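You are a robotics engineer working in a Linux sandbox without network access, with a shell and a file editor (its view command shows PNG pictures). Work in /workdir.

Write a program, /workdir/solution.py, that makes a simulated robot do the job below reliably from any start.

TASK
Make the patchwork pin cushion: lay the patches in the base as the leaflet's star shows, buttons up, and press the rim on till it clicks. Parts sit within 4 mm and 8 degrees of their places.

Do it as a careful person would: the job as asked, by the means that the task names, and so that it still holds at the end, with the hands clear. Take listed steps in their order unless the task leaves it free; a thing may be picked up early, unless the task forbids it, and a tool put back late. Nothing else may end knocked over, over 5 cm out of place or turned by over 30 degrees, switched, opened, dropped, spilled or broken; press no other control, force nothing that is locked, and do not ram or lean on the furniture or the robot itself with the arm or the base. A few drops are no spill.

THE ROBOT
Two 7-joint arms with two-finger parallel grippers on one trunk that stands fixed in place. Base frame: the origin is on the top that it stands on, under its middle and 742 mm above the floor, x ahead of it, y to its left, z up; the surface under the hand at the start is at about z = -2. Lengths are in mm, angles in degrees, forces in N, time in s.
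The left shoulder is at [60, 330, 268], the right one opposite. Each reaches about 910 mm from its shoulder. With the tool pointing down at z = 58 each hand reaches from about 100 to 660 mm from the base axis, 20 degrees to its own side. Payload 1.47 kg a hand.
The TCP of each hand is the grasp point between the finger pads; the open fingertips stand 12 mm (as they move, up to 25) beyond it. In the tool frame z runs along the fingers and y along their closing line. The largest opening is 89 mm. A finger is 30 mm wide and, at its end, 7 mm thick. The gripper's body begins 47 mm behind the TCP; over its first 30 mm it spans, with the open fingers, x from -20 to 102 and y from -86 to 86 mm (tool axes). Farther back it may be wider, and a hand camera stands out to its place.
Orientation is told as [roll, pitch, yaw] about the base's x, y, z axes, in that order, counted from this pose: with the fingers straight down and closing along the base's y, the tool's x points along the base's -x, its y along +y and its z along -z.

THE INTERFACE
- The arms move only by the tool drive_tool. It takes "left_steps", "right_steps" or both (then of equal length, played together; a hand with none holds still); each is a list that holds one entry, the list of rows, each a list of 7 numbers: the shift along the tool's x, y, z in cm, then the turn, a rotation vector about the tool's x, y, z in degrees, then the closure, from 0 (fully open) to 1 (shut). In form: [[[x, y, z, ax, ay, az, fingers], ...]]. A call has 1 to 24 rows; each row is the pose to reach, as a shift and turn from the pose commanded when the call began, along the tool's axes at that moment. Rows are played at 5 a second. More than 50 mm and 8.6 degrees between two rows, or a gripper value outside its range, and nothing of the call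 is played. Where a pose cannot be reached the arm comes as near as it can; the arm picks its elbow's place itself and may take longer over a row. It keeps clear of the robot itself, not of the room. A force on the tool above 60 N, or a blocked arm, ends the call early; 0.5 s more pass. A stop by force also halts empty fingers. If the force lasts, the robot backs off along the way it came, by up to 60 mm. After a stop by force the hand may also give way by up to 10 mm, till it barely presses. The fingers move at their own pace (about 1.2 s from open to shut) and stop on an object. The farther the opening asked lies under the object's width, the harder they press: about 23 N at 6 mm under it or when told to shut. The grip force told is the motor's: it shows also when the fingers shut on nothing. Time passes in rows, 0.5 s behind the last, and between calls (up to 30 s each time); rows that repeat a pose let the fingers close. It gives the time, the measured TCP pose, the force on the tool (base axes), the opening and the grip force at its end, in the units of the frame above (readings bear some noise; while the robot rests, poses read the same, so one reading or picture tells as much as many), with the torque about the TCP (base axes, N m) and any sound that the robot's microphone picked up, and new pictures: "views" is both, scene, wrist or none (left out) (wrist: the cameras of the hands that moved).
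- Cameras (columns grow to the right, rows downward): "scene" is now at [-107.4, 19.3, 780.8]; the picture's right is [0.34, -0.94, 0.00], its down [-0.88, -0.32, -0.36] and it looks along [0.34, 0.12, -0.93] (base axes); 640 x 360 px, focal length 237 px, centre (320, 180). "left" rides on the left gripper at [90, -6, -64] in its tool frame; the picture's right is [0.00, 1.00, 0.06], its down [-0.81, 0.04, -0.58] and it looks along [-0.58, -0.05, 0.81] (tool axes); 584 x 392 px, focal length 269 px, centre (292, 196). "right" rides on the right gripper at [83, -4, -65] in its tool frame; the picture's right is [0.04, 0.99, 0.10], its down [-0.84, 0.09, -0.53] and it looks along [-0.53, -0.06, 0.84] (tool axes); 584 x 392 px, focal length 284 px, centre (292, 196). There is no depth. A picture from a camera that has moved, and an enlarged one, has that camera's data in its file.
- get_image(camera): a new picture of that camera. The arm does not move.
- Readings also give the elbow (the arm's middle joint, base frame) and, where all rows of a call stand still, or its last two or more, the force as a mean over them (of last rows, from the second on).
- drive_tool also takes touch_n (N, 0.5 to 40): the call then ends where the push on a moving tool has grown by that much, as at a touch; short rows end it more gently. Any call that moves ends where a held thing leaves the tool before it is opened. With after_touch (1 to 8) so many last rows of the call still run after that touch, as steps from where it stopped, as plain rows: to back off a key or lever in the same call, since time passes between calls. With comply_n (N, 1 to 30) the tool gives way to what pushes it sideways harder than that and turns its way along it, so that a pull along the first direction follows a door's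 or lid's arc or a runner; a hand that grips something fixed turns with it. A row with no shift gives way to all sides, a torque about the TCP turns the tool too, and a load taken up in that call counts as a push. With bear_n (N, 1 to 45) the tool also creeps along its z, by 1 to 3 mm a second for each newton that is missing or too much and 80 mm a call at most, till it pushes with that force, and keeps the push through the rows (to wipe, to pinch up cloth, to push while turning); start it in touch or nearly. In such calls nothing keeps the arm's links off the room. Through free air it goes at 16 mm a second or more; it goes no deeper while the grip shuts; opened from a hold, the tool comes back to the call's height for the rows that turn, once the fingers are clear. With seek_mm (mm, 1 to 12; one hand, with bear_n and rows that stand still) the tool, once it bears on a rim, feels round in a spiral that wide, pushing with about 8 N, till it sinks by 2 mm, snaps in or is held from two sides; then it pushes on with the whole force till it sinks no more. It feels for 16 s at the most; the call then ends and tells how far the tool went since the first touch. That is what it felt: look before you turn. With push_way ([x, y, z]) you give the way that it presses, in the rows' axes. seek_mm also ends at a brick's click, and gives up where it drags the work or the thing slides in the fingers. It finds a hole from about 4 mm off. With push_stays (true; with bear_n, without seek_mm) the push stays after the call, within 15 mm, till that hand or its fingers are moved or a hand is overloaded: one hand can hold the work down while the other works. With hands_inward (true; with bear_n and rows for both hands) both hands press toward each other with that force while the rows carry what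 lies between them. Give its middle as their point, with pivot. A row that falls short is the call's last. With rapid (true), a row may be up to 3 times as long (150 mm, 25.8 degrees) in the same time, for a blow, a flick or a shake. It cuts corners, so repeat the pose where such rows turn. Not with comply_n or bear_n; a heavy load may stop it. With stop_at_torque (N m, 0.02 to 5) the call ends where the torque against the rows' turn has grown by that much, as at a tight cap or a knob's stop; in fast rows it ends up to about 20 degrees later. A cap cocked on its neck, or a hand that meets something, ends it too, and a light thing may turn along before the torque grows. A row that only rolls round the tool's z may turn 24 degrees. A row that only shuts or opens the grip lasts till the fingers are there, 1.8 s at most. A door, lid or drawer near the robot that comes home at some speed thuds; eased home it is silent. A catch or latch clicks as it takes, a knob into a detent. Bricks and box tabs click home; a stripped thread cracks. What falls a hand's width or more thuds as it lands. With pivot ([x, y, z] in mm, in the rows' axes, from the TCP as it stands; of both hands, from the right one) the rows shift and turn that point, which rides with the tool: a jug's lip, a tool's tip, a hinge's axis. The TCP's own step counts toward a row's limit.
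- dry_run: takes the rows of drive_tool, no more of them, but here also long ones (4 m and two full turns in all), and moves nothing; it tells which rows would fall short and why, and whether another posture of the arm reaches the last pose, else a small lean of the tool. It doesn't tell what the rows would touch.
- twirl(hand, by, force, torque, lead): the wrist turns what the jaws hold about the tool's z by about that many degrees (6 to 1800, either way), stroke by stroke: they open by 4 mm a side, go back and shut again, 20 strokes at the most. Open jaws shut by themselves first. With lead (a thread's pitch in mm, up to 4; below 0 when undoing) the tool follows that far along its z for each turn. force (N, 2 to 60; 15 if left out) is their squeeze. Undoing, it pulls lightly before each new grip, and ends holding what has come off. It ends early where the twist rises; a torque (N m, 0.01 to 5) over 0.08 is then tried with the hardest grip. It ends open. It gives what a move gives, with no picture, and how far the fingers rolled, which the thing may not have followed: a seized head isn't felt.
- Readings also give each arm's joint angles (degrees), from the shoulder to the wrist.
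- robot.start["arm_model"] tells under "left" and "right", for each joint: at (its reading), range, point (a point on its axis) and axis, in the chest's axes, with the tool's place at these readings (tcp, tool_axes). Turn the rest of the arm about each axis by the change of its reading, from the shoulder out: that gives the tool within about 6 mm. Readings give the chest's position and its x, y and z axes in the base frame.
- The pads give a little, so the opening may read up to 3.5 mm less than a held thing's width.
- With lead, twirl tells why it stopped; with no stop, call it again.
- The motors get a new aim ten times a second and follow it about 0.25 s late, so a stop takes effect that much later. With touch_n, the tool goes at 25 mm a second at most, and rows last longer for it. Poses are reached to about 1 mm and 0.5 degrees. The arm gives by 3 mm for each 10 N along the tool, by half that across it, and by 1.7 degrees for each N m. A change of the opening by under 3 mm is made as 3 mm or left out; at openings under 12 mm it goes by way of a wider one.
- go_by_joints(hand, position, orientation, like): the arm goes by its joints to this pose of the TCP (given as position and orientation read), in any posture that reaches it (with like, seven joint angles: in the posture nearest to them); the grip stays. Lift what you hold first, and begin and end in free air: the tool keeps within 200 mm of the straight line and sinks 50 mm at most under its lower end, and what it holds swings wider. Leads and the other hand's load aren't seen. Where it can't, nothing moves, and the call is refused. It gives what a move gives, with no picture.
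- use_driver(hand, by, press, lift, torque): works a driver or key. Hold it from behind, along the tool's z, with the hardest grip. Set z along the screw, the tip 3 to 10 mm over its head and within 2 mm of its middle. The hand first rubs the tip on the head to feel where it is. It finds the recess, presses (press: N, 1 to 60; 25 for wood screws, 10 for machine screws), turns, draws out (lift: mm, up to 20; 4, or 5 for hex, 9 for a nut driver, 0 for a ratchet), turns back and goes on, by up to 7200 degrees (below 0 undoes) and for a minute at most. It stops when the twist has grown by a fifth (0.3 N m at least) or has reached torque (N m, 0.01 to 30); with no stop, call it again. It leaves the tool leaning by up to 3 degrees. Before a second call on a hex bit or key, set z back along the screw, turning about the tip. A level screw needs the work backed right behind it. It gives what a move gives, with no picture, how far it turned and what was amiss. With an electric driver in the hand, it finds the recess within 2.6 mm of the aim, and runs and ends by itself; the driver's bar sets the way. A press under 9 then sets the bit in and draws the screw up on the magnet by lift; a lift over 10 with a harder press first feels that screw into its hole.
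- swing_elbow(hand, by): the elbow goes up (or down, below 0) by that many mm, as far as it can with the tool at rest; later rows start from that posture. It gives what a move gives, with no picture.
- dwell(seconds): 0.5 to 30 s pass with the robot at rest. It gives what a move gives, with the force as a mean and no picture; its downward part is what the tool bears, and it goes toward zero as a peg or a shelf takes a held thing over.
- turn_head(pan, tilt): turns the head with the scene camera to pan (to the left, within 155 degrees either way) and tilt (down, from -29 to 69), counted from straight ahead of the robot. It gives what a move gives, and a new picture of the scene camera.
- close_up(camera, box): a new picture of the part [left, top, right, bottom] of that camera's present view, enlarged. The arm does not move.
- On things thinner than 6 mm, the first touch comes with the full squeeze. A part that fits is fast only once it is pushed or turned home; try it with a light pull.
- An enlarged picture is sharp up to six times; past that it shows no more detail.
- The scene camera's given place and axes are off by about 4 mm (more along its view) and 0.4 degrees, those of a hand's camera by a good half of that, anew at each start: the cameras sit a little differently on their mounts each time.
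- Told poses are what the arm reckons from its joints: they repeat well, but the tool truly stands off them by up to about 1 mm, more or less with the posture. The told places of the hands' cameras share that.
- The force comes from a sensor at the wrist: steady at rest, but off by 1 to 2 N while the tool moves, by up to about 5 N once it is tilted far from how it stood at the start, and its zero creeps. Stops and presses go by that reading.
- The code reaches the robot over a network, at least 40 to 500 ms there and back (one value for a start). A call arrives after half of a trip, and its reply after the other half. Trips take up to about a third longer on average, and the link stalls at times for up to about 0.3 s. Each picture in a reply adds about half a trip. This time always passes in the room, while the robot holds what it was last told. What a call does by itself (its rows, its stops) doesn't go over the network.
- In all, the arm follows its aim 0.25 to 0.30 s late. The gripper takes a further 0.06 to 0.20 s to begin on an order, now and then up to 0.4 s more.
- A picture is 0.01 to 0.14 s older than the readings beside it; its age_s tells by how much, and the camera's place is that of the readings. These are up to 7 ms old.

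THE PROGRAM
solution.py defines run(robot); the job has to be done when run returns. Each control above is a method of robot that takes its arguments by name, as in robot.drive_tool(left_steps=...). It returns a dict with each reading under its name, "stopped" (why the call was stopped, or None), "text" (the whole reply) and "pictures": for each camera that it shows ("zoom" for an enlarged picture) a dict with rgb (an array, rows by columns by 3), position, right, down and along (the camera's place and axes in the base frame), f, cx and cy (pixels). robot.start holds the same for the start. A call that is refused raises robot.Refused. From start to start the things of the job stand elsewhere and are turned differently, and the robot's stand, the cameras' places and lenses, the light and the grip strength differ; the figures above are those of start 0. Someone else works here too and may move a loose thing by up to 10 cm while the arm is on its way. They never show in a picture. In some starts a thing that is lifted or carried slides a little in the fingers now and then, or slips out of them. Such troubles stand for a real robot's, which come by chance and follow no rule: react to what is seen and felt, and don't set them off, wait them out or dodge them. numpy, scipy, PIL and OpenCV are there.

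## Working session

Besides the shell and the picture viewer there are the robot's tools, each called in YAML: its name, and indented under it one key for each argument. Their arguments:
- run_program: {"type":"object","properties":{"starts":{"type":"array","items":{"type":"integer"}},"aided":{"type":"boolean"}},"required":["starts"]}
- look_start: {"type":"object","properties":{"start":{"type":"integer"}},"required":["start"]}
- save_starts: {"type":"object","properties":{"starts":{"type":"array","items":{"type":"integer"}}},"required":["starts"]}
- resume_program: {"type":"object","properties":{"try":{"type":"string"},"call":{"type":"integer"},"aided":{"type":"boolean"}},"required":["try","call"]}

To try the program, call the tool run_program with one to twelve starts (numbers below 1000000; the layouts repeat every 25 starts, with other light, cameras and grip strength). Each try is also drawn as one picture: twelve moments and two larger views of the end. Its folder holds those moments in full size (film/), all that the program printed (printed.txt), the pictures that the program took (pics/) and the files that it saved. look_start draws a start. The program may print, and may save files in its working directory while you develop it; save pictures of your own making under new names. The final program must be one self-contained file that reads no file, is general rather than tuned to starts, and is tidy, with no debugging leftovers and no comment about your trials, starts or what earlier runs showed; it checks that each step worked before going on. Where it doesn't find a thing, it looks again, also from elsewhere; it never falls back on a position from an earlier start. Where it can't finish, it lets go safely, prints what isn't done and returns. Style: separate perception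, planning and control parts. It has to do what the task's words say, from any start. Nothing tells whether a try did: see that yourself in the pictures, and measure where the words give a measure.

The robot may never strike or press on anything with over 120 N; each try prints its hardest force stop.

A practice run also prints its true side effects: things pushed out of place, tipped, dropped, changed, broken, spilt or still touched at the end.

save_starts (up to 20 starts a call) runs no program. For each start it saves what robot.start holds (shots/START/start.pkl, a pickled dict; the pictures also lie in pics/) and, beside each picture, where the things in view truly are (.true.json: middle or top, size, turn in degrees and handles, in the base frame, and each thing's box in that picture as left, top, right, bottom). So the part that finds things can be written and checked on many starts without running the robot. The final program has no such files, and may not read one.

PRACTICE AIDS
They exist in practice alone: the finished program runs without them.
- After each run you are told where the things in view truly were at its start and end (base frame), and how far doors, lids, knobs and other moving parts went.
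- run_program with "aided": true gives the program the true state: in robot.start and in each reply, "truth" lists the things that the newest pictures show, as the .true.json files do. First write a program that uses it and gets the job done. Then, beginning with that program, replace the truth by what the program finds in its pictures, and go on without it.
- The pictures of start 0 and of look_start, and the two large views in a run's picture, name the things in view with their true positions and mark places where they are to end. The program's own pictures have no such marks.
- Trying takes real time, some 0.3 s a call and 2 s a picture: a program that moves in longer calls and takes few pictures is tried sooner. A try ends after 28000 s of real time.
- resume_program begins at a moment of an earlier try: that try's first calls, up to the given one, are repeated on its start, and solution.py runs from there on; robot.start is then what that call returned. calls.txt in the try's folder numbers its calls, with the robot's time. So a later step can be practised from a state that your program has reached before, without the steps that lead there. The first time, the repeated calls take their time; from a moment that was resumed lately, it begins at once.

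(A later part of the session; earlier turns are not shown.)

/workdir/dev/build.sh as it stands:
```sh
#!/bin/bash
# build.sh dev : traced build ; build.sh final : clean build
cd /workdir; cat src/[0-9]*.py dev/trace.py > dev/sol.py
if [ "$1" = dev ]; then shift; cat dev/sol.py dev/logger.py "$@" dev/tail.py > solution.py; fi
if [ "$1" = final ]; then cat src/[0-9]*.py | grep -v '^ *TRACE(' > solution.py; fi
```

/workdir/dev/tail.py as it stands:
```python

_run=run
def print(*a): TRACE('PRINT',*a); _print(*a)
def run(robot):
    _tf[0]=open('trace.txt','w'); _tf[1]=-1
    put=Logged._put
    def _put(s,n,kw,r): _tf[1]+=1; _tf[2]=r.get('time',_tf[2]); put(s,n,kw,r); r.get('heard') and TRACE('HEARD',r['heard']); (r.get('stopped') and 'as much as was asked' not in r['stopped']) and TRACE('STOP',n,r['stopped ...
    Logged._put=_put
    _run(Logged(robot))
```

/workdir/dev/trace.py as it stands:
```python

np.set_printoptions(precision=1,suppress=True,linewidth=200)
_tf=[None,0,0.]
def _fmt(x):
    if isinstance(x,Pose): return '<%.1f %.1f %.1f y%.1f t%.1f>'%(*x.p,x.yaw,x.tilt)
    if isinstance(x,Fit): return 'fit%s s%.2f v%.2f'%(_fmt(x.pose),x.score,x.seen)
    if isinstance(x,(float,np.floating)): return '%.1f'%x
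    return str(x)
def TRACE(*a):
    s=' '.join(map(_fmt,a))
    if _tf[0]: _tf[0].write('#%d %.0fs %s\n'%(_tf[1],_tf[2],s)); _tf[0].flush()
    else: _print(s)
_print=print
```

View /workdir/dev/m.png

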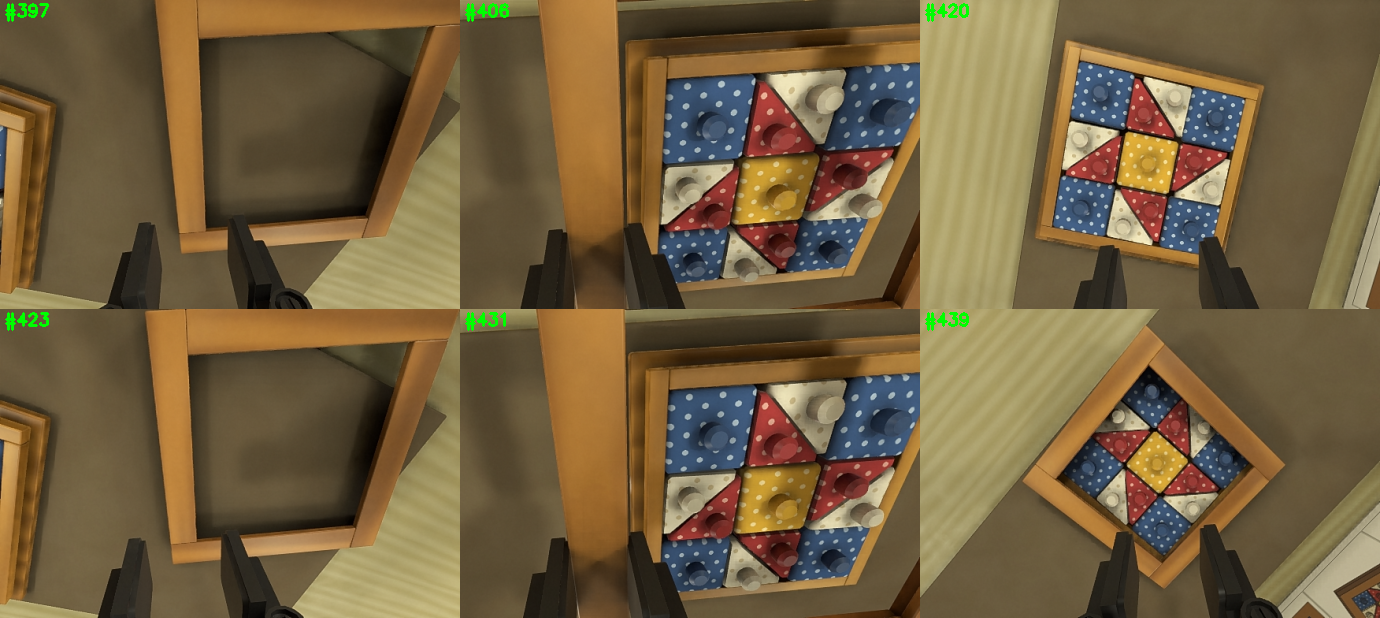

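```bash
cd /workdir && dev/build.sh final && python3 /tmp/unused.py | grep -v defaults; python3 -c "import solution" && cp solution.py dev/final_v3.py; grep -n "TRACE\|open(\|pickle\|truth" solution.py
```

```text
unused []
sightings ['merit']
sweep ['self']
close_in ['self']
2320 Counter({0: 417, 20: 266, 30: 246, 60: 225, 70: 197, 90: 191, 40: 191, 50: 185, 80: 185, 10: 155, 100: 61, 110: 1})
```

run_program:
  starts: [158,159,160,161,162,163,164,165]

```text
start 158: the program ran to its end; ended at 710 s after 404 calls; force stops 0; side effects: none; picture: runs/055_start158/film.png
truly, at the start (base frame, mm): square patch middle [390.0, 227.0, 12.0], turned -77.0 degrees; square patch middle [165.0, 364.0, 12.0], turned -87.0 degrees; square patch middle [379.0, 311.0, 12.0], turned -78.0 degrees; square patch middle [33.0, -214.0, 4.0], turned -54.0 degrees; square patch middle [264.0, 377.0, 12.0], turned -86.0 degrees; three-cornered patch middle [171.0, 290.0, 8.0], turned -79.0 degrees; three-cornered patch middle [219.0, -97.0, 8.0], turned -81.0 degrees; three-cornered patch middle [362.0, 397.0, 8.0], turned -86.0 degrees; three-cornered patch middle [270.0, 303.0, 8.0], turned -78.0 degrees; three-cornered patch middle [189.0, 197.0, 8.0], turned 93.0 degrees; three-cornered patch middle [122.0, -217.0, 0.0], turned 73.0 degrees; three-cornered patch middle [295.0, 211.0, 8.0], turned 95.0 degrees; three-cornered patch middle [408.0, 138.0, 8.0], turned 101.0 degrees; cushion rim middle [431.0, -176.0, 9.0], turned 101.0 degrees; pin cushion leaflet middle [569.0, 194.0, 124.0], turned -79.0 degrees; weighted cushion base middle [266.0, 55.0, 10.0], turned -83.0 degrees
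truly, at the end (base frame, mm): square patch middle [267.0, 55.0, 22.0], turned -83.0 degrees; square patch middle [224.0, 0.0, 22.0], turned 97.0 degrees; square patch middle [321.0, 12.0, 22.0], turned -82.0 degrees; square patch middle [211.0, 97.0, 22.0], turned -173.0 degrees; square patch middle [308.0, 109.0, 22.0], turned 7.0 degrees; three-cornered patch middle [279.0, 13.0, 18.0], turned -173.0 degrees; three-cornered patch middle [310.0, 68.0, 18.0], turned -83.0 degrees; three-cornered patch middle [225.0, 42.0, 18.0], turned 97.0 degrees; three-cornered patch middle [253.0, 96.0, 18.0], turned 7.0 degrees; three-cornered patch middle [322.0, 55.0, 18.0], turned 99.0 degrees; three-cornered patch middle [212.0, 55.0, 18.0], turned -83.0 degrees; three-cornered patch middle [267.0, 0.0, 18.0], turned 8.0 degrees; three-cornered patch middle [264.0, 110.0, 18.0], turned -172.0 degrees; cushion rim middle [266.0, 55.0, 19.0], turned 7.0 degrees
The pin cushion is made.

start 159: the program ran to its end; ended at 619 s after 357 calls; force stops 0; side effects: none; picture: runs/055_start159/film.png
truly, at the start (base frame, mm): square patch middle [413.0, 198.0, 14.0], turned 30.0 degrees; square patch middle [582.0, -246.0, 14.0], turned 79.0 degrees; square patch middle [388.0, -141.0, 14.0], turned 88.0 degrees; square patch middle [900.0, 314.0, 6.0], turned 139.0 degrees; square patch middle [483.0, -234.0, 14.0], turned 80.0 degrees; three-cornered patch middle [595.0, -173.0, 10.0], turned 87.0 degrees; three-cornered patch middle [646.0, 214.0, 10.0], turned 85.0 degrees; three-cornered patch middle [383.0, -228.0, 10.0], turned 80.0 degrees; three-cornered patch middle [496.0, -160.0, 10.0], turned 88.0 degrees; three-cornered patch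 middle [601.0, -78.0, 10.0], turned -101.0 degrees; three-cornered patch middle [753.0, 302.0, 2.0], turned -116.0 degrees; three-cornered patch middle [495.0, -66.0, 10.0], turned -99.0 degrees; three-cornered patch middle [404.0, 34.0, 10.0], turned -93.0 degrees; cushion rim middle [467.0, 360.0, 11.0], turned 82.0 degrees; pin cushion leaflet middle [213.0, -3.0, 126.0], turned 89.0 degrees; brown project board middle [518.0, 84.0, -3.0], turned 83.0 degrees
truly, at the end (base frame, mm): square patch middle [564.0, 79.0, 24.0], turned -8.0 degrees; square patch middle [520.0, 133.0, 24.0], turned 82.0 degrees; square patch middle [509.0, 36.0, 24.0], turned 83.0 degrees; square patch middle [617.0, 121.0, 24.0], turned -8.0 degrees; square patch middle [605.0, 24.0, 24.0], turned 82.0 degrees; three-cornered patch middle [607.0, 80.0, 20.0], turned -97.0 degrees; three-cornered patch middle [519.0, 76.0, 20.0], turned 83.0 degrees; three-cornered patch middle [564.0, 35.0, 20.0], turned 173.0 degrees; three-cornered patch middle [562.0, 122.0, 20.0], turned -7.0 degrees; three-cornered patch middle [551.0, 25.0, 20.0], turned -7.0 degrees; three-cornered patch middle [616.0, 66.0, 20.0], turned 82.0 degrees; three-cornered patch middle [510.0, 93.0, 20.0], turned -98.0 degrees; three-cornered patch middle [576.0, 131.0, 20.0], turned 171.0 degrees; cushion rim middle [563.0, 79.0, 21.0], turned 173.0 degrees
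The pin cushion is made.

start 160: the program ran to its end; ended at 868 s after 425 calls; force stops 0; side effects: none; picture: runs/055_start160/film.png
truly, at the start (base frame, mm): square patch middle [454.0, 160.0, 15.0], turned -85.0 degrees; square patch middle [251.0, 327.0, 15.0], turned -95.0 degrees; square patch middle [455.0, 245.0, 15.0], turned -86.0 degrees; square patch middle [-1.0, -224.0, 7.0], turned 86.0 degrees; square patch middle [351.0, 326.0, 15.0], turned -94.0 degrees; three-cornered patch middle [246.0, 253.0, 11.0], turned -87.0 degrees; three-cornered patch middle [180.0, -206.0, 3.0], turned 168.0 degrees; three-cornered patch middle [450.0, 332.0, 11.0], turned -94.0 degrees; three-cornered patch middle [346.0, 252.0, 11.0], turned -86.0 degrees; three-cornered patch middle [252.0, 158.0, 11.0], turned 85.0 degrees; three-cornered patch middle [96.0, -231.0, 3.0], turned 96.0 degrees; three-cornered patch middle [358.0, 158.0, 11.0], turned 87.0 degrees; three-cornered patch middle [460.0, 70.0, 11.0], turned 93.0 degrees; cushion rim middle [447.0, -304.0, 11.0], turned -5.0 degrees; brown project board middle [353.0, 6.0, -2.0], turned -91.0 degrees; weighted cushion base middle [308.0, 7.0, 13.0], turned -91.0 degrees
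truly, at the end (base frame, mm): square patch middle [308.0, 7.0, 25.0], turned -90.0 degrees; square patch middle [260.0, 56.0, 25.0], turned -91.0 degrees; square patch middle [357.0, 55.0, 25.0], turned -91.0 degrees; square patch middle [259.0, -41.0, 25.0], turned 180.0 degrees; square patch middle [356.0, -43.0, 25.0], turned -90.0 degrees; three-cornered patch middle [301.0, 50.0, 21.0], turned 0.0 degrees; three-cornered patch middle [313.0, -37.0, 21.0], turned 180.0 degrees; three-cornered patch middle [264.0, 0.0, 21.0], turned 90.0 degrees; three-cornered patch middle [351.0, 12.0, 21.0], turned -90.0 degrees; three-cornered patch middle [362.0, -1.0, 21.0], turned 90.0 degrees; three-cornered patch middle [314.0, 61.0, 21.0], turned -179.0 degrees; three-cornered patch middle [253.0, 12.0, 21.0], turned -90.0 degrees; three-cornered patch middle [300.0, -47.0, 21.0], turned -1.0 degrees; cushion rim middle [308.0, 6.0, 22.0], turned -1.0 degrees
Setback: the right arm fell short
Setback: the right arm fell short
Setback: stopped in row 1 (left hand): the held thing left the tool; the commanded pose is now the measured one
Setback: a yellow patch slipped out of the fingers
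The pin cushion is made.

start 161: the program ran to its end; ended at 703 s after 417 calls; force stops 0; side effects: none; picture: runs/055_start161/film.png
truly, at the start (base frame, mm): square patch middle [336.0, -167.0, 14.0], turned 36.0 degrees; square patch middle [296.0, -428.0, 14.0], turned 26.0 degrees; square patch middle [262.0, -210.0, 14.0], turned 35.0 degrees; square patch middle [906.0, -355.0, 6.0], turned -93.0 degrees; square patch middle [246.0, -341.0, 14.0], turned 27.0 degrees; three-cornered patch middle [363.0, -393.0, 10.0], turned 34.0 degrees; three-cornered patch middle [672.0, -292.0, 2.0], turned 61.0 degrees; three-cornered patch middle [190.0, -258.0, 10.0], turned 27.0 degrees; three-cornered patch middle [313.0, -307.0, 10.0], turned 35.0 degrees; three-cornered patch middle [441.0, -341.0, 10.0], turned -154.0 degrees; three-cornered patch middle [890.0, -189.0, 2.0], turned -72.0 degrees; three-cornered patch middle [387.0, -249.0, 10.0], turned -152.0 degrees; three-cornered patch middle [411.0, -116.0, 10.0], turned -146.0 degrees; cushion rim middle [756.0, 4.0, 11.0], turned -9.0 degrees; pin cushion leaflet middle [357.0, 74.0, 126.0], turned 27.0 degrees; brown project board middle [520.0, -176.0, -3.0], turned 30.0 degrees
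truly, at the end (base frame, mm): square patch middle [544.0, -215.0, 24.0], turned 30.0 degrees; square patch middle [526.0, -282.0, 24.0], turned 31.0 degrees; square patch middle [476.0, -197.0, 24.0], turned 30.0 degrees; square patch middle [610.0, -232.0, 24.0], turned 120.0 degrees; square patch middle [561.0, -148.0, 24.0], turned 120.0 degrees; three-cornered patch middle [577.0, -187.0, 20.0], turned -59.0 degrees; three-cornered patch middle [515.0, -181.0, 20.0], turned 31.0 degrees; three-cornered patch middle [571.0, -248.0, 20.0], turned -149.0 degrees; three-cornered patch middle [510.0, -243.0, 20.0], turned 121.0 degrees; three-cornered patch middle [492.0, -236.0, 20.0], turned -60.0 degrees; three-cornered patch middle [594.0, -193.0, 20.0], turned 120.0 degrees; three-cornered patch middle [522.0, -165.0, 20.0], turned -151.0 degrees; three-cornered patch middle [565.0, -265.0, 20.0], turned 30.0 degrees; cushion rim middle [543.0, -215.0, 21.0], turned -60.0 degrees; pencil middle [31.0, 783.0, 6.0], turned 120.0 degrees; pencil middle [17.0, 775.0, 6.0], turned 120.0 degrees
truly, parts that move: hole punch lever turns from 0 (shut) to 60 (open) degrees: -0 at the start, -0 to -0 on the way, -0 at the end
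Setback: the right arm fell short
Setback: the right arm fell short
The pin cushion is made.

start 162: the program ran to its end; ended at 618 s after 361 calls; force stops 0; side effects: none; picture: runs/055_start162/film.png
truly, at the start (base frame, mm): square patch middle [446.0, -163.0, 18.0], turned 90.0 degrees; square patch middle [634.0, -348.0, 18.0], turned 80.0 degrees; square patch middle [438.0, -248.0, 18.0], turned 89.0 degrees; square patch middle [793.0, 200.0, 10.0], turned -134.0 degrees; square patch middle [534.0, -338.0, 18.0], turned 81.0 degrees; three-cornered patch middle [645.0, -274.0, 14.0], turned 88.0 degrees; three-cornered patch middle [686.0, 114.0, 14.0], turned 86.0 degrees; three-cornered patch middle [434.0, -335.0, 14.0], turned 81.0 degrees; three-cornered patch middle [545.0, -264.0, 14.0], turned 89.0 degrees; three-cornered patch middle [648.0, -180.0, 14.0], turned -100.0 degrees; three-cornered patch middle [865.0, 316.0, 6.0], turned 98.0 degrees; three-cornered patch middle [542.0, -169.0, 14.0], turned -98.0 degrees; three-cornered patch middle [448.0, -73.0, 14.0], turned -92.0 degrees; cushion rim middle [523.0, 335.0, 14.0], turned -78.0 degrees; pin cushion leaflet middle [264.0, -44.0, 130.0], turned 90.0 degrees; brown project board middle [561.0, -19.0, 1.0], turned 84.0 degrees
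truly, at the end (base frame, mm): square patch middle [606.0, -24.0, 28.0], turned 84.0 degrees; square patch middle [562.0, 30.0, 28.0], turned 84.0 degrees; square patch middle [660.0, 20.0, 28.0], turned 85.0 degrees; square patch middle [650.0, -77.0, 28.0], turned 174.0 degrees; square patch middle [553.0, -67.0, 28.0], turned 84.0 degrees; three-cornered patch middle [650.0, -23.0, 24.0], turned -96.0 degrees; three-cornered patch middle [604.0, 20.0, 24.0], turned -5.0 degrees; three-cornered patch middle [608.0, -67.0, 24.0], turned 174.0 degrees; three-cornered patch middle [562.0, -26.0, 24.0], turned 84.0 degrees; three-cornered patch middle [553.0, -12.0, 24.0], turned -96.0 degrees; three-cornered patch middle [618.0, 29.0, 24.0], turned 176.0 degrees; three-cornered patch middle [593.0, -77.0, 24.0], turned -6.0 degrees; three-cornered patch middle [660.0, -35.0, 24.0], turned 84.0 degrees; cushion rim middle [606.0, -23.0, 25.0], turned -96.0 degrees
Setback: a blue patch lies otherwise than planned for
Setback: a cream patch lies otherwise than planned for
Setback: the rim lies otherwise than planned for
The pin cushion is made.

start 163: the program ran to its end; ended at 618 s after 375 calls; force stops 0; side effects: none; picture: runs/055_start163/film.png
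truly, at the start (base frame, mm): square patch middle [417.0, -161.0, 20.0], turned 90.0 degrees; square patch middle [604.0, -346.0, 20.0], turned 80.0 degrees; square patch middle [408.0, -246.0, 20.0], turned 89.0 degrees; square patch middle [890.0, 205.0, 12.0], turned 157.0 degrees; square patch middle [504.0, -336.0, 20.0], turned 81.0 degrees; three-cornered patch middle [615.0, -272.0, 15.0], turned 88.0 degrees; three-cornered patch middle [717.0, 113.0, 7.0], turned -81.0 degrees; three-cornered patch middle [405.0, -332.0, 15.0], turned 81.0 degrees; three-cornered patch middle [516.0, -262.0, 15.0], turned 89.0 degrees; three-cornered patch middle [619.0, -178.0, 15.0], turned -100.0 degrees; three-cornered patch middle [805.0, 233.0, 7.0], turned -135.0 degrees; three-cornered patch middle [513.0, -168.0, 15.0], turned -98.0 degrees; three-cornered patch middle [419.0, -70.0, 15.0], turned -92.0 degrees; cushion rim middle [508.0, 250.0, 16.0], turned -5.0 degrees; pin cushion leaflet middle [255.0, -57.0, 131.0], turned 85.0 degrees; brown project board middle [532.0, -17.0, 3.0], turned 84.0 degrees
truly, at the end (base frame, mm): square patch middle [578.0, -22.0, 30.0], turned 84.0 degrees; square patch middle [534.0, 32.0, 30.0], turned 84.0 degrees; square patch middle [524.0, -66.0, 30.0], turned 84.0 degrees; square patch middle [631.0, 22.0, 30.0], turned 84.0 degrees; square patch middle [620.0, -75.0, 30.0], turned 84.0 degrees; three-cornered patch middle [574.0, 23.0, 25.0], turned -5.0 degrees; three-cornered patch middle [620.0, -19.0, 25.0], turned -95.0 degrees; three-cornered patch middle [580.0, -65.0, 25.0], turned 174.0 degrees; three-cornered patch middle [534.0, -24.0, 25.0], turned 84.0 degrees; three-cornered patch middle [631.0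, -33.0, 25.0], turned 84.0 degrees; three-cornered patch middle [590.0, 32.0, 25.0], turned 175.0 degrees; three-cornered patch middle [564.0, -75.0, 25.0], turned -6.0 degrees; three-cornered patch middle [524.0, -10.0, 25.0], turned -96.0 degrees; cushion rim middle [577.0, -22.0, 26.0], turned 84.0 degrees
The pin cushion is made.

start 164: the program ran to its end; ended at 666 s after 354 calls; force stops 0; side effects: none; picture: runs/055_start164/film.png
truly, at the start (base frame, mm): square patch middle [347.0, -117.0, 16.0], turned 28.0 degrees; square patch middle [675.0, -431.0, 16.0], turned 100.0 degrees; square patch middle [457.0, -404.0, 16.0], turned 109.0 degrees; square patch middle [519.0, 261.0, 10.0], turned 141.0 degrees; square patch middle [578.0, -456.0, 16.0], turned 101.0 degrees; three-cornered patch middle [660.0, -358.0, 12.0], turned 108.0 degrees; three-cornered patch middle [566.0, 20.0, 12.0], turned 106.0 degrees; three-cornered patch middle [484.0, -487.0, 12.0], turned 101.0 degrees; three-cornered patch middle [564.0, -383.0, 12.0], turned 109.0 degrees; three-cornered patch middle [631.0, -268.0, 12.0], turned -80.0 degrees; three-cornered patch middle [631.0, 222.0, 4.0], turned 140.0 degrees; three-cornered patch middle [528.0, -295.0, 12.0], turned -78.0 degrees; three-cornered patch middle [407.0, -236.0, 12.0], turned -72.0 degrees; cushion rim middle [353.0, 80.0, 13.0], turned 129.0 degrees; pin cushion leaflet middle [243.0, -314.0, 128.0], turned 104.0 degrees; brown project board middle [494.0, -147.0, -1.0], turned 104.0 degrees
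truly, at the end (base frame, mm): square patch middle [538.0, -136.0, 26.0], turned 15.0 degrees; square patch middle [572.0, -77.0, 26.0], turned 104.0 degrees; square patch middle [503.0, -196.0, 26.0], turned 104.0 degrees; square patch middle [479.0, -101.0, 26.0], turned 104.0 degrees; square patch middle [597.0, -171.0, 26.0], turned 103.0 degrees; three-cornered patch middle [577.0, -119.0, 22.0], turned -76.0 degrees; three-cornered patch middle [520.0, -96.0, 22.0], turned 14.0 degrees; three-cornered patch middle [554.0, -178.0, 22.0], turned -166.0 degrees; three-cornered patch middle [497.0, -154.0, 22.0], turned 104.0 degrees; three-cornered patch middle [544.0, -190.0, 22.0], turned 14.0 degrees; three-cornered patch middle [592.0, -127.0, 22.0], turned 104.0 degrees; three-cornered patch middle [484.0, -143.0, 22.0], turned -76.0 degrees; three-cornered patch middle [531.0, -83.0, 22.0], turned -166.0 degrees; cushion rim middle [538.0, -136.0, 23.0], turned -76.0 degrees
The pin cushion is made.

start 165: the program ran to its end; ended at 651 s after 369 calls; force stops 0; side effects: none; picture: runs/055_start165/film.png
truly, at the start (base frame, mm): square patch middle [342.0, -154.0, 15.0], turned 17.0 degrees; square patch middle [219.0, -387.0, 15.0], turned 7.0 degrees; square patch middle [259.0, -170.0, 15.0], turned 16.0 degrees; square patch middle [838.0, -504.0, 7.0], turned 36.0 degrees; square patch middle [200.0, -289.0, 15.0], turned 8.0 degrees; three-cornered patch middle [293.0, -376.0, 11.0], turned 15.0 degrees; three-cornered patch middle [740.0, -353.0, 3.0], turned 65.0 degrees; three-cornered patch middle [175.0, -192.0, 11.0], turned 8.0 degrees; three-cornered patch middle [274.0, -279.0, 11.0], turned 16.0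 degrees; three-cornered patch middle [385.0, -352.0, 11.0], turned -173.0 degrees; three-cornered patch middle [840.0, -397.0, 3.0], turned 144.0 degrees; three-cornered patch middle [364.0, -248.0, 11.0], turned -171.0 degrees; three-cornered patch middle [430.0, -130.0, 11.0], turned -165.0 degrees; cushion rim middle [742.0, -73.0, 12.0], turned -166.0 degrees; pin cushion leaflet middle [352.0, 35.0, 127.0], turned 9.0 degrees; brown project board middle [513.0, -223.0, -2.0], turned 11.0 degrees
truly, at the end (base frame, mm): square patch middle [522.0, -267.0, 25.0], turned 11.0 degrees; square patch middle [484.0, -324.0, 25.0], turned 101.0 degrees; square patch middle [465.0, -229.0, 25.0], turned 10.0 degrees; square patch middle [579.0, -306.0, 25.0], turned -79.0 degrees; square patch middle [560.0, -210.0, 25.0], turned 100.0 degrees; three-cornered patch middle [481.0, -282.0, 21.0], turned 101.0 degrees; three-cornered patch middle [564.0, -253.0, 21.0], turned -79.0 degrees; three-cornered patch middle [536.0, -309.0, 21.0], turned -169.0 degrees; three-cornered patch middle [509.0, -226.0, 21.0], turned 11.0 degrees; three-cornered patch middle [468.0, -270.0, 21.0], turned -80.0 degrees; three-cornered patch middle [576.0, -263.0, 21.0], turned 100.0 degrees; three-cornered patch middle [518.0, -213.0, 21.0], turned -169.0 degrees; three-cornered patch middle [527.0, -323.0, 21.0], turned 11.0 degrees; cushion rim middle [522.0, -268.0, 22.0], turned 101.0 degrees; crank pencil sharpener crank middle [260.0, 899.0, 107.0], turned to 0.0 degrees (shut 0.0, open 360.0); crank pencil sharpener middle [249.0, 953.0, 59.0], turned -79.0 degrees
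truly, parts that move: hole punch lever turns from 0 (shut) to 60 (open) degrees: -0 at the start, -0 to -0 on the way, -0 at the end; crank pencil sharpener crank turns from 0 (shut) to 360 (open) degrees: 0 at the start, 0 to 0 on the way, 0 at the end; seal embosser lever turns from 0 (shut) to 60 (open) degrees: -0 at the start, -0 to -0 on the way, -0 at the end
The pin cushion is made.
```

```bash
cd /workdir && cmp solution.py dev/final_v3.py && echo same && wc -l solution.py && cat dev/ev3.py && cat dev/ev2.py
```

```text
same
2319 solution.py
import sys; sys.path.insert(0,'/workdir/dev')
from ev import *
from ds import LAY
A={k:[] for k in STAR}; M=[]
for f in sys.argv[1:]:
  for line in open(f):
    if ':' not in line: continue
    s,rest=line.split(':'); V=[list(map(float,x.split())) for x in rest.split(';')]
    tr=[dict(name=n,centre=v[:3],yaw=v[3]) for n,v in zip(['square']*5+['three']*8+['rim'],V)]
    P=[true_part(t)[1] for t in tr]; rim=P[-1].raised(-9)
    b0=dict(true_part(t) for t in LAY[int(s)%25] if 'yaw' in t)['base']
    yaw=b0.yaw+0.5*wrap(rim.yaw-b0.yaw,90)*0
    base=Pose.flat(rim.p,yaw); row=[]
    for k,p,v in zip(['yellow']+['blue']*4+['red']*4+['cream']*4,P,V):
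        b=base.inverse()@p; pl=min(STAR[k],key=lambda pl:apart(pl.home.p,b.p)); q=Pose.flat([0,0,0],90*STAR[k].index(pl))
        m=[6.36,0,0] if SHAPES[k] is TRIANGLE else [0,0,0]
        d=q.into(b.out(m)-pl.home.out(m))[:2]; A[k].append(d); row.append((length(d),k,d))
    w=max(row,key=lambda r:r[0]); M.append((w[0],s,w[1],w[2],rim.p[:2]-b0.p[:2],wrap(rim.yaw-b0.yaw,90)))
for k in A: a=np.array(A[k]); print(k,len(a),a.mean(0),a.std(0),np.percentile(length(a),[50,90,99,100]))
for m in sorted(M,key=lambda m:-m[0])[:8]: print('%.1f'%m[0],*m[1:])
# ev2.py file : each line "start: x y z yaw; ..." 5 squares, 8 triangles, rim
import sys; sys.path.insert(0,'/workdir/dev')
from ev import *
for line in open(sys.argv[1]):
    if ':' not in line: continue
    s,rest=line.split(':'); V=[list(map(float,x.split())) for x in rest.split(';')]
    assert len(V)==14,(s,len(V))
    tr=[dict(name=n,centre=v[:3],yaw=v[3]) for n,v in zip(['square']*5+['three']*8+['rim'],V)]
    P=[true_part(t)[1] for t in tr]; base=P[-1].raised(-9)
    kinds=['yellow']+['blue']*4+['red']*4+['cream']*4; used=set(); D=[];A=[];Z=[]
    for k,p in zip(kinds,P):
        b=base.inverse()@p; pl=min(STAR[k],key=lambda pl:apart(pl.home.p,b.p)); used.add(id(pl))
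        m=[6.36,0,0] if SHAPES[k] is TRIANGLE else [0,0,0]
        D.append(max(apart(b.out(m),pl.home.out(m)),apart(b.p,pl.home.p))); A.append(abs(wrap(b.yaw-pl.home.yaw,SHAPES[k].period))); Z.append(abs(b.p[2]-pl.home.p[2]))
    print(s,'places',len(used),'max shift %.1f (%s) turn %.0f dz %.0f'%(max(D),kinds[int(np.argmax(D))],max(A),max(Z)),'rim below squares',V[0][2]-V[-1][2])
```

run_program:
  starts: [166,167,168,169,170,171]

```text
start 166: the program ran to its end; ended at 544 s after 352 calls; force stops 0; side effects: none; picture: runs/056_start166/film.png
truly, at the start (base frame, mm): square patch middle [420.0, -110.0, 17.0], turned 91.0 degrees; square patch middle [611.0, -291.0, 17.0], turned 81.0 degrees; square patch middle [413.0, -195.0, 17.0], turned 90.0 degrees; square patch middle [879.0, 373.0, 9.0], turned -18.0 degrees; square patch middle [512.0, -283.0, 17.0], turned 82.0 degrees; three-cornered patch middle [621.0, -217.0, 13.0], turned 89.0 degrees; three-cornered patch middle [716.0, 194.0, 5.0], turned -95.0 degrees; three-cornered patch middle [412.0, -282.0, 13.0], turned 82.0 degrees; three-cornered patch middle [521.0, -209.0, 13.0], turned 90.0 degrees; three-cornered patch middle [622.0, -122.0, 13.0], turned -99.0 degrees; three-cornered patch middle [765.0, 329.0, 5.0], turned -134.0 degrees; three-cornered patch middle [516.0, -114.0, 13.0], turned -97.0 degrees; three-cornered patch middle [420.0, -19.0, 13.0], turned -91.0 degrees; cushion rim middle [467.0, 316.0, 14.0], turned -99.0 degrees; pin cushion leaflet middle [237.0, -12.0, 129.0], turned 90.0 degrees; brown project board middle [532.0, 36.0, 0.0], turned 85.0 degrees
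truly, at the end (base frame, mm): square patch middle [578.0, 33.0, 27.0], turned 86.0 degrees; square patch middle [533.0, 85.0, 27.0], turned 85.0 degrees; square patch middle [525.0, -12.0, 27.0], turned 86.0 degrees; square patch middle [630.0, 78.0, 27.0], turned -94.0 degrees; square patch middle [623.0, -19.0, 27.0], turned 85.0 degrees; three-cornered patch middle [573.0, 77.0, 23.0], turned -4.0 degrees; three-cornered patch middle [621.0, 37.0, 23.0], turned -94.0 degrees; three-cornered patch middle [582.0, -10.0, 23.0], turned 176.0 degrees; three-cornered patch middle [534.0, 30.0, 23.0], turned 86.0 degrees; three-cornered patch middle [632.0, 22.0, 23.0], turned 85.0 degrees; three-cornered patch middle [588.0, 87.0, 23.0], turned 176.0 degrees; three-cornered patch middle [525.0, 43.0, 23.0], turned -94.0 degrees; three-cornered patch middle [566.0, -20.0, 23.0], turned -5.0 degrees; cushion rim middle [578.0, 33.0, 24.0], turned -4.0 degrees
The pin cushion is made.

start 167: the program ran to its end; ended at 833 s after 410 calls; force stops 0; side effects: none; picture: runs/056_start167/film.png
truly, at the start (base frame, mm): square patch middle [385.0, 263.0, 12.0], turned -87.0 degrees; square patch middle [389.0, 348.0, 12.0], turned -88.0 degrees; square patch middle [29.0, -155.0, 4.0], turned 16.0 degrees; three-cornered patch middle [181.0, 364.0, 8.0], turned -89.0 degrees; three-cornered patch middle [159.0, -25.0, 8.0], turned -91.0 degrees; three-cornered patch middle [388.0, 435.0, 8.0], turned -96.0 degrees; three-cornered patch middle [281.0, 359.0, 8.0], turned -88.0 degrees; three-cornered patch middle [183.0, 269.0, 8.0], turned 83.0 degrees; three-cornered patch middle [4.0, -233.0, 0.0], turned -102.0 degrees; three-cornered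 patch middle [289.0, 265.0, 8.0], turned 85.0 degrees; three-cornered patch middle [387.0, 173.0, 8.0], turned 91.0 degrees; cushion rim middle [310.0, -216.0, 9.0], turned -7.0 degrees; pin cushion leaflet middle [552.0, 144.0, 123.0], turned -90.0 degrees; brown project board middle [278.0, 113.0, -5.0], turned -93.0 degrees; weighted cushion base middle [233.0, 116.0, 10.0], turned -93.0 degrees
truly, at the end (base frame, mm): square patch middle [233.0, 115.0, 22.0], turned -93.0 degrees; square patch middle [187.0, 167.0, 22.0], turned -3.0 degrees; square patch middle [279.0, 65.0, 22.0], turned -93.0 degrees; square patch middle [182.0, 70.0, 22.0], turned -93.0 degrees; square patch middle [284.0, 162.0, 22.0], turned -4.0 degrees; three-cornered patch middle [277.0, 121.0, 18.0], turned -93.0 degrees; three-cornered patch middle [236.0, 72.0, 18.0], turned 177.0 degrees; three-cornered patch middle [189.0, 113.0, 18.0], turned 87.0 degrees; three-cornered patch middle [229.0, 159.0, 18.0], turned -3.0 degrees; three-cornered patch middle [287.0, 107.0, 18.0], turned 88.0 degrees; three-cornered patch middle [224.0, 61.0, 18.0], turned -3.0 degrees; three-cornered patch middle [242.0, 169.0, 18.0], turned 176.0 degrees; three-cornered patch middle [179.0, 125.0, 18.0], turned -93.0 degrees; cushion rim middle [233.0, 116.0, 19.0], turned -3.0 degrees
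Setback: stopped in row 1 (right hand): the held thing left the tool; the commanded pose is now the measured one
Setback: a cream patch is not where it was seen
The pin cushion is made.

start 168: the program ran to its end; ended at 779 s after 413 calls; force stops 0; side effects: none; picture: runs/056_start168/film.png
truly, at the start (base frame, mm): square patch middle [459.0, 330.0, 16.0], turned -85.0 degrees; square patch middle [461.0, 415.0, 16.0], turned -86.0 degrees; square patch middle [15.0, -206.0, 8.0], turned -106.0 degrees; square patch middle [358.0, 498.0, 16.0], turned -94.0 degrees; three-cornered patch middle [241.0, 36.0, 12.0], turned -89.0 degrees; three-cornered patch middle [458.0, 502.0, 12.0], turned -94.0 degrees; three-cornered patch middle [352.0, 423.0, 12.0], turned -86.0 degrees; three-cornered patch middle [257.0, 331.0, 12.0], turned 85.0 degrees; three-cornered patch middle [126.0, -178.0, 4.0], turned 21.0 degrees; three-cornered patch middle [363.0, 329.0, 12.0], turned 87.0 degrees; three-cornered patch middle [464.0, 240.0, 12.0], turned 93.0 degrees; cushion rim middle [406.0, -111.0, 13.0], turned -82.0 degrees; brown project board middle [356.0, 178.0, 0.0], turned -91.0 degrees; weighted cushion base middle [311.0, 179.0, 15.0], turned -91.0 degrees; pin cushion leaflet middle [646.0, 270.0, 128.0], turned -95.0 degrees; teal t-shirt middle [692.0, -211.0, 23.0], its own corners (two of the hem, then the upper outer ends) [[630.0, -191.0, -3.0], [656.0, -279.0, -3.0], [686.0, -307.0, -3.0], [650.0, -128.0, -3.0]], the middle of its top edge [791.0, -234.0, -3.0], 20% lying open
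truly, at the end (base frame, mm): square patch middle [311.0, 179.0, 26.0], turned -91.0 degrees; square patch middle [261.0, 131.0, 26.0], turned 179.0 degrees; square patch middle [359.0, 129.0, 26.0], turned 179.0 degrees; square patch middle [264.0, 229.0, 26.0], turned 88.0 degrees; square patch middle [360.0, 226.0, 26.0], turned 179.0 degrees; three-cornered patch middle [267.0, 173.0, 22.0], turned 89.0 degrees; three-cornered patch middle [355.0, 184.0, 22.0], turned -91.0 degrees; three-cornered patch middle [305.0, 222.0, 22.0], turned -1.0 degrees; three-cornered patch middle [316.0, 135.0, 22.0], turned 179.0 degrees; three-cornered patch middle [365.0, 170.0, 22.0], turned 88.0 degrees; three-cornered patch middle [256.0, 188.0, 22.0], turned -91.0 degrees; three-cornered patch middle [318.0, 233.0, 22.0], turned 180.0 degrees; three-cornered patch middle [303.0, 124.0, 22.0], turned -1.0 degrees; cushion rim middle [311.0, 179.0, 23.0], turned 178.0 degrees
Setback: stopped (left hand): the held thing left the tool; the commanded pose is now the measured one
Setback: a blue patch slipped out of the fingers
Setback: stopped in row 4 (left hand): the held thing left the tool; the commanded pose is now the measured one
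Setback: a yellow patch slipped out of the fingers
The pin cushion is made.

start 169: the program ran to its end; ended at 620 s after 392 calls; force stops 0; side effects: none; picture: runs/056_start169/film.png
truly, at the start (base frame, mm): square patch middle [429.0, 34.0, 20.0], turned -70.0 degrees; square patch middle [191.0, 145.0, 20.0], turned -80.0 degrees; square patch middle [409.0, 117.0, 20.0], turned -71.0 degrees; square patch middle [227.0, -460.0, 12.0], turned 126.0 degrees; square patch middle [288.0, 169.0, 20.0], turned -79.0 degrees; three-cornered patch middle [205.0, 72.0, 16.0], turned -72.0 degrees; three-cornered patch middle [296.0, -307.0, 16.0], turned -74.0 degrees; three-cornered patch middle [383.0, 200.0, 16.0], turned -79.0 degrees; three-cornered patch middle [302.0, 96.0, 16.0], turned -71.0 degrees; three-cornered patch middle [233.0, -18.0, 16.0], turned 100.0 degrees; three-cornered patch middle [337.0, 8.0, 16.0], turned 102.0 degrees; three-cornered patch middle [458.0, -52.0, 16.0], turned 108.0 degrees; cushion rim middle [535.0, -413.0, 17.0], turned 82.0 degrees; pin cushion leaflet middle [617.0, 14.0, 132.0], turned -73.0 degrees; brown project board middle [369.0, -140.0, 3.0], turned -76.0 degrees; weighted cushion base middle [326.0, -151.0, 18.0], turned -76.0 degrees
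truly, at the end (base frame, mm): square patch middle [326.0, -151.0, 30.0], turned -76.0 degrees; square patch middle [290.0, -211.0, 30.0], turned 14.0 degrees; square patch middle [361.0, -92.0, 30.0], turned -76.0 degrees; square patch middle [267.0, -116.0, 30.0], turned 14.0 degrees; square patch middle [385.0, -187.0, 30.0], turned -166.0 degrees; three-cornered patch middle [343.0, -191.0, 26.0], turned -166.0 degrees; three-cornered patch middle [366.0, -133.0, 26.0], turned -76.0 degrees; three-cornered patch middle [286.0, -168.0, 26.0], turned 104.0 degrees; three-cornered patch middle [308.0, -110.0, 26.0], turned 14.0 degrees; three-cornered patch middle [320.0, -97.0, 26.0], turned -167.0 degrees; three-cornered patch middle [331.0, -205.0, 26.0], turned 14.0 degrees; three-cornered patch middle [380.0, -145.0, 26.0], turned 103.0 degrees; three-cornered patch middle [271.0, -158.0, 26.0], turned -75.0 degrees; cushion rim middle [326.0, -151.0, 27.0], turned 14.0 degrees
Setback: stopped in row 2 (left hand): the held thing left the tool; the commanded pose is now the measured one
The pin cushion is made.

start 170: the program ran to its end; ended at 656 s after 381 calls; force stops 0; side effects: none; picture: runs/056_start170/film.png
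truly, at the start (base frame, mm): square patch middle [467.0, 19.0, 12.0], turned -42.0 degrees; square patch middle [206.0, 420.0, 12.0], turned -87.0 degrees; square patch middle [419.0, 367.0, 12.0], turned -78.0 degrees; square patch middle [111.0, -150.0, 4.0], turned 54.0 degrees; square patch middle [305.0, 433.0, 12.0], turned -86.0 degrees; three-cornered patch middle [211.0, 346.0, 8.0], turned -79.0 degrees; three-cornered patch middle [258.0, -41.0, 8.0], turned -81.0 degrees; three-cornered patch middle [403.0, 452.0, 8.0], turned -86.0 degrees; three-cornered patch middle [310.0, 358.0, 8.0], turned -78.0 degrees; three-cornered patch middle [229.0, 253.0, 8.0], turned 93.0 degrees; three-cornered patch middle [116.0, -233.0, 0.0], turned -86.0 degrees; three-cornered patch middle [335.0, 267.0, 8.0], turned 95.0 degrees; three-cornered patch middle [448.0, 193.0, 8.0], turned 101.0 degrees; cushion rim middle [483.0, -165.0, 9.0], turned 30.0 degrees; brown project board middle [350.0, 116.0, -5.0], turned -83.0 degrees; weighted cushion base middle [306.0, 110.0, 10.0], turned -83.0 degrees
truly, at the end (base frame, mm): square patch middle [306.0, 111.0, 22.0], turned 7.0 degrees; square patch middle [251.0, 152.0, 22.0], turned 7.0 degrees; square patch middle [360.0, 68.0, 22.0], turned -83.0 degrees; square patch middle [264.0, 56.0, 22.0], turned 97.0 degrees; square patch middle [347.0, 165.0, 22.0], turned 7.0 degrees; three-cornered patch middle [293.0, 153.0, 18.0], turned 7.0 degrees; three-cornered patch middle [347.0, 122.0, 18.0], turned -83.0 degrees; three-cornered patch middle [263.0, 97.0, 18.0], turned 97.0 degrees; three-cornered patch middle [318.0, 68.0, 18.0], turned -173.0 degrees; three-cornered patch middle [361.0, 111.0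, 18.0], turned 99.0 degrees; three-cornered patch middle [303.0, 165.0, 18.0], turned -173.0 degrees; three-cornered patch middle [306.0, 56.0, 18.0], turned 8.0 degrees; three-cornered patch middle [251.0, 109.0, 18.0], turned -83.0 degrees; cushion rim middle [306.0, 110.0, 19.0], turned 97.0 degrees
The pin cushion is made.

start 171: the program ran to its end; ended at 708 s after 365 calls; force stops 0; side effects: none; picture: runs/056_start171/film.png
truly, at the start (base frame, mm): square patch middle [407.0, 334.0, 16.0], turned -75.0 degrees; square patch middle [178.0, 463.0, 16.0], turned -85.0 degrees; square patch middle [393.0, 418.0, 16.0], turned -76.0 degrees; square patch middle [69.0, -145.0, 8.0], turned -113.0 degrees; square patch middle [277.0, 479.0, 16.0], turned -84.0 degrees; three-cornered patch middle [186.0, 389.0, 11.0], turned -77.0 degrees; three-cornered patch middle [248.0, 4.0, 11.0], turned -79.0 degrees; three-cornered patch middle [374.0, 502.0, 11.0], turned -84.0 degrees; three-cornered patch middle [285.0, 405.0, 11.0], turned -76.0 degrees; three-cornered patch middle [208.0, 297.0, 11.0], turned 95.0 degrees; three-cornered patch middle [272.0, -90.0, 11.0], turned 102.0 degrees; three-cornered patch middle [313.0, 315.0, 11.0], turned 97.0 degrees; three-cornered patch middle [429.0, 246.0, 11.0], turned 103.0 degrees; cushion rim middle [447.0, -190.0, 12.0], turned 7.0 degrees; weighted cushion base middle [290.0, 157.0, 14.0], turned -81.0 degrees; brown project board middle [334.0, 164.0, -1.0], turned -81.0 degrees
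truly, at the end (base frame, mm): square patch middle [290.0, 157.0, 26.0], turned -171.0 degrees; square patch middle [330.0, 212.0, 26.0], turned -81.0 degrees; square patch middle [346.0, 116.0, 26.0], turned -170.0 degrees; square patch middle [234.0, 196.0, 26.0], turned -171.0 degrees; square patch middle [250.0, 101.0, 26.0], turned -170.0 degrees; three-cornered patch middle [276.0, 197.0, 21.0], turned 10.0 degrees; three-cornered patch middle [332.0, 170.0, 21.0], turned -80.0 degrees; three-cornered patch middle [248.0, 145.0, 21.0], turned 100.0 degrees; three-cornered patch middle [303.0, 115.0, 21.0], turned -170.0 degrees; three-cornered patch middle [286.0, 211.0, 21.0], turned -170.0 degrees; three-cornered patch middle [235.0, 154.0, 21.0], turned -81.0 degrees; three-cornered patch middle [345.0, 158.0, 21.0], turned 100.0 degrees; three-cornered patch middle [292.0, 102.0, 21.0], turned 9.0 degrees; cushion rim middle [290.0, 156.0, 22.0], turned 9.0 degrees
The pin cushion is made.
```

```bash
cd /workdir && cat > dev/r056.txt <<'E'
166: 578 33 27 86; 533 85 27 85; 525 -12 27 86; 630 78 27 -94; 623 -19 27 85; 573 77 23 -4; 621 37 23 -94; 582 -10 23 176; 534 30 23 86; 632 22 23 85; 588 87 23 176; 525 43 23 -94; 566 -20 23 -5; 578 33 24 -4
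167: 233 115 22 -93; 187 167 22 -3; 279 65 22 -93; 182 70 22 -93; 284 162 22 -4; 277 121 18 -93; 236 72 18 177; 189 113 18 87; 229 159 18 -3; 287 107 18 88; 224 61 18 -3; 242 169 18 176; 179 125 18 -93; 233 116 19 -3
168: 311 179 26 -91; 261 131 26 179; 359 129 26 179; 264 229 26 88; 360 226 26 179; 267 173 22 89; 355 184 22 -91; 305 222 22 -1; 316 135 22 179; 365 170 22 88; 256 188 22 -91; 318 233 22 180; 303 124 22 -1; 311 179 23 178
169: 326 -151 30 -76; 290 -211 30 14; 361 -92 30 -76; 267 -116 30 14; 385 -187 30 -166; 343 -191 26 -166; 366 -133 26 -76; 286 -168 26 104; 308 -110 26 14; 320 -97 26 -167; 331 -205 26 14; 380 -145 26 103; 271 -158 26 -75; 326 -151 27 14
170: 306 111 22 7; 251 152 22 7; 360 68 22 -83; 264 56 22 97; 347 165 22 7; 293 153 18 7; 347 122 18 -83; 263 97 18 97; 318 68 18 -173; 361 111 18 99; 303 165 18 -173; 306 56 18 8; 251 109 18 -83; 306 110 19 97
171: 290 157 26 -171; 330 212 26 -81; 346 116 26 -170; 234 196 26 -171; 250 101 26 -170; 276 197 21 10; 332 170 21 -80; 248 145 21 100; 303 115 21 -170; 286 211 21 -170; 235 154 21 -81; 345 158 21 100; 292 102 21 9; 290 156 22 9
E
python3 dev/ev2.py dev/r056.txt; python3 dev/ev3.py dev/r056.txt; ls runs | tail -16; ls runs/055_start158
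```

```text
166 places 13 max shift 3.0 (cream) turn 1 dz 1 rim below squares 3.0
167 places 13 max shift 2.2 (red) turn 1 dz 1 rim below squares 3.0
168 places 13 max shift 2.5 (cream) turn 2 dz 1 rim below squares 3.0
169 places 13 max shift 2.8 (cream) turn 1 dz 1 rim below squares 3.0
170 places 13 max shift 2.8 (red) turn 2 dz 1 rim below squares 3.0
171 places 13 max shift 2.1 (red) turn 1 dz 1 rim below squares 4.0
blue 24 [0.6 0.7] [0.5 0.4] [0.9 1.6 2.  2.1]
red 24 [-1.3  0.7] [0.9 0.6] [1.5 2.8 2.8 2.8]
cream 24 [1.1 1. ] [1.  0.6] [1.7 2.8 3.1 3.2]
yellow 6 [-0.2  0.1] [0.7 0.1] [0.5 1.  1.  1. ]
3.2 168 cream [2.6 1.7] [0. 0.] -1.0
2.9 166 cream [2.9 0.3] [1. 0.] 0.0
2.8 169 cream [2.8 0.2] [0. 0.] 0.0
2.8 170 red [-2.3  1.7] [0. 0.] 0.0
2.2 167 red [-1.9  1.1] [0. 0.] 0.0
2.1 171 red [-1.9  1.1] [ 0. -1.] 0.0
054_start156
054_start157
055_start158
055_start159
055_start160
055_start161
055_start162
055_start163
055_start164
055_start165
056_start166
056_start167
056_start168
056_start169
056_start170
056_start171
calls.txt
film
film.png
pics
printed.txt
solution.py
```

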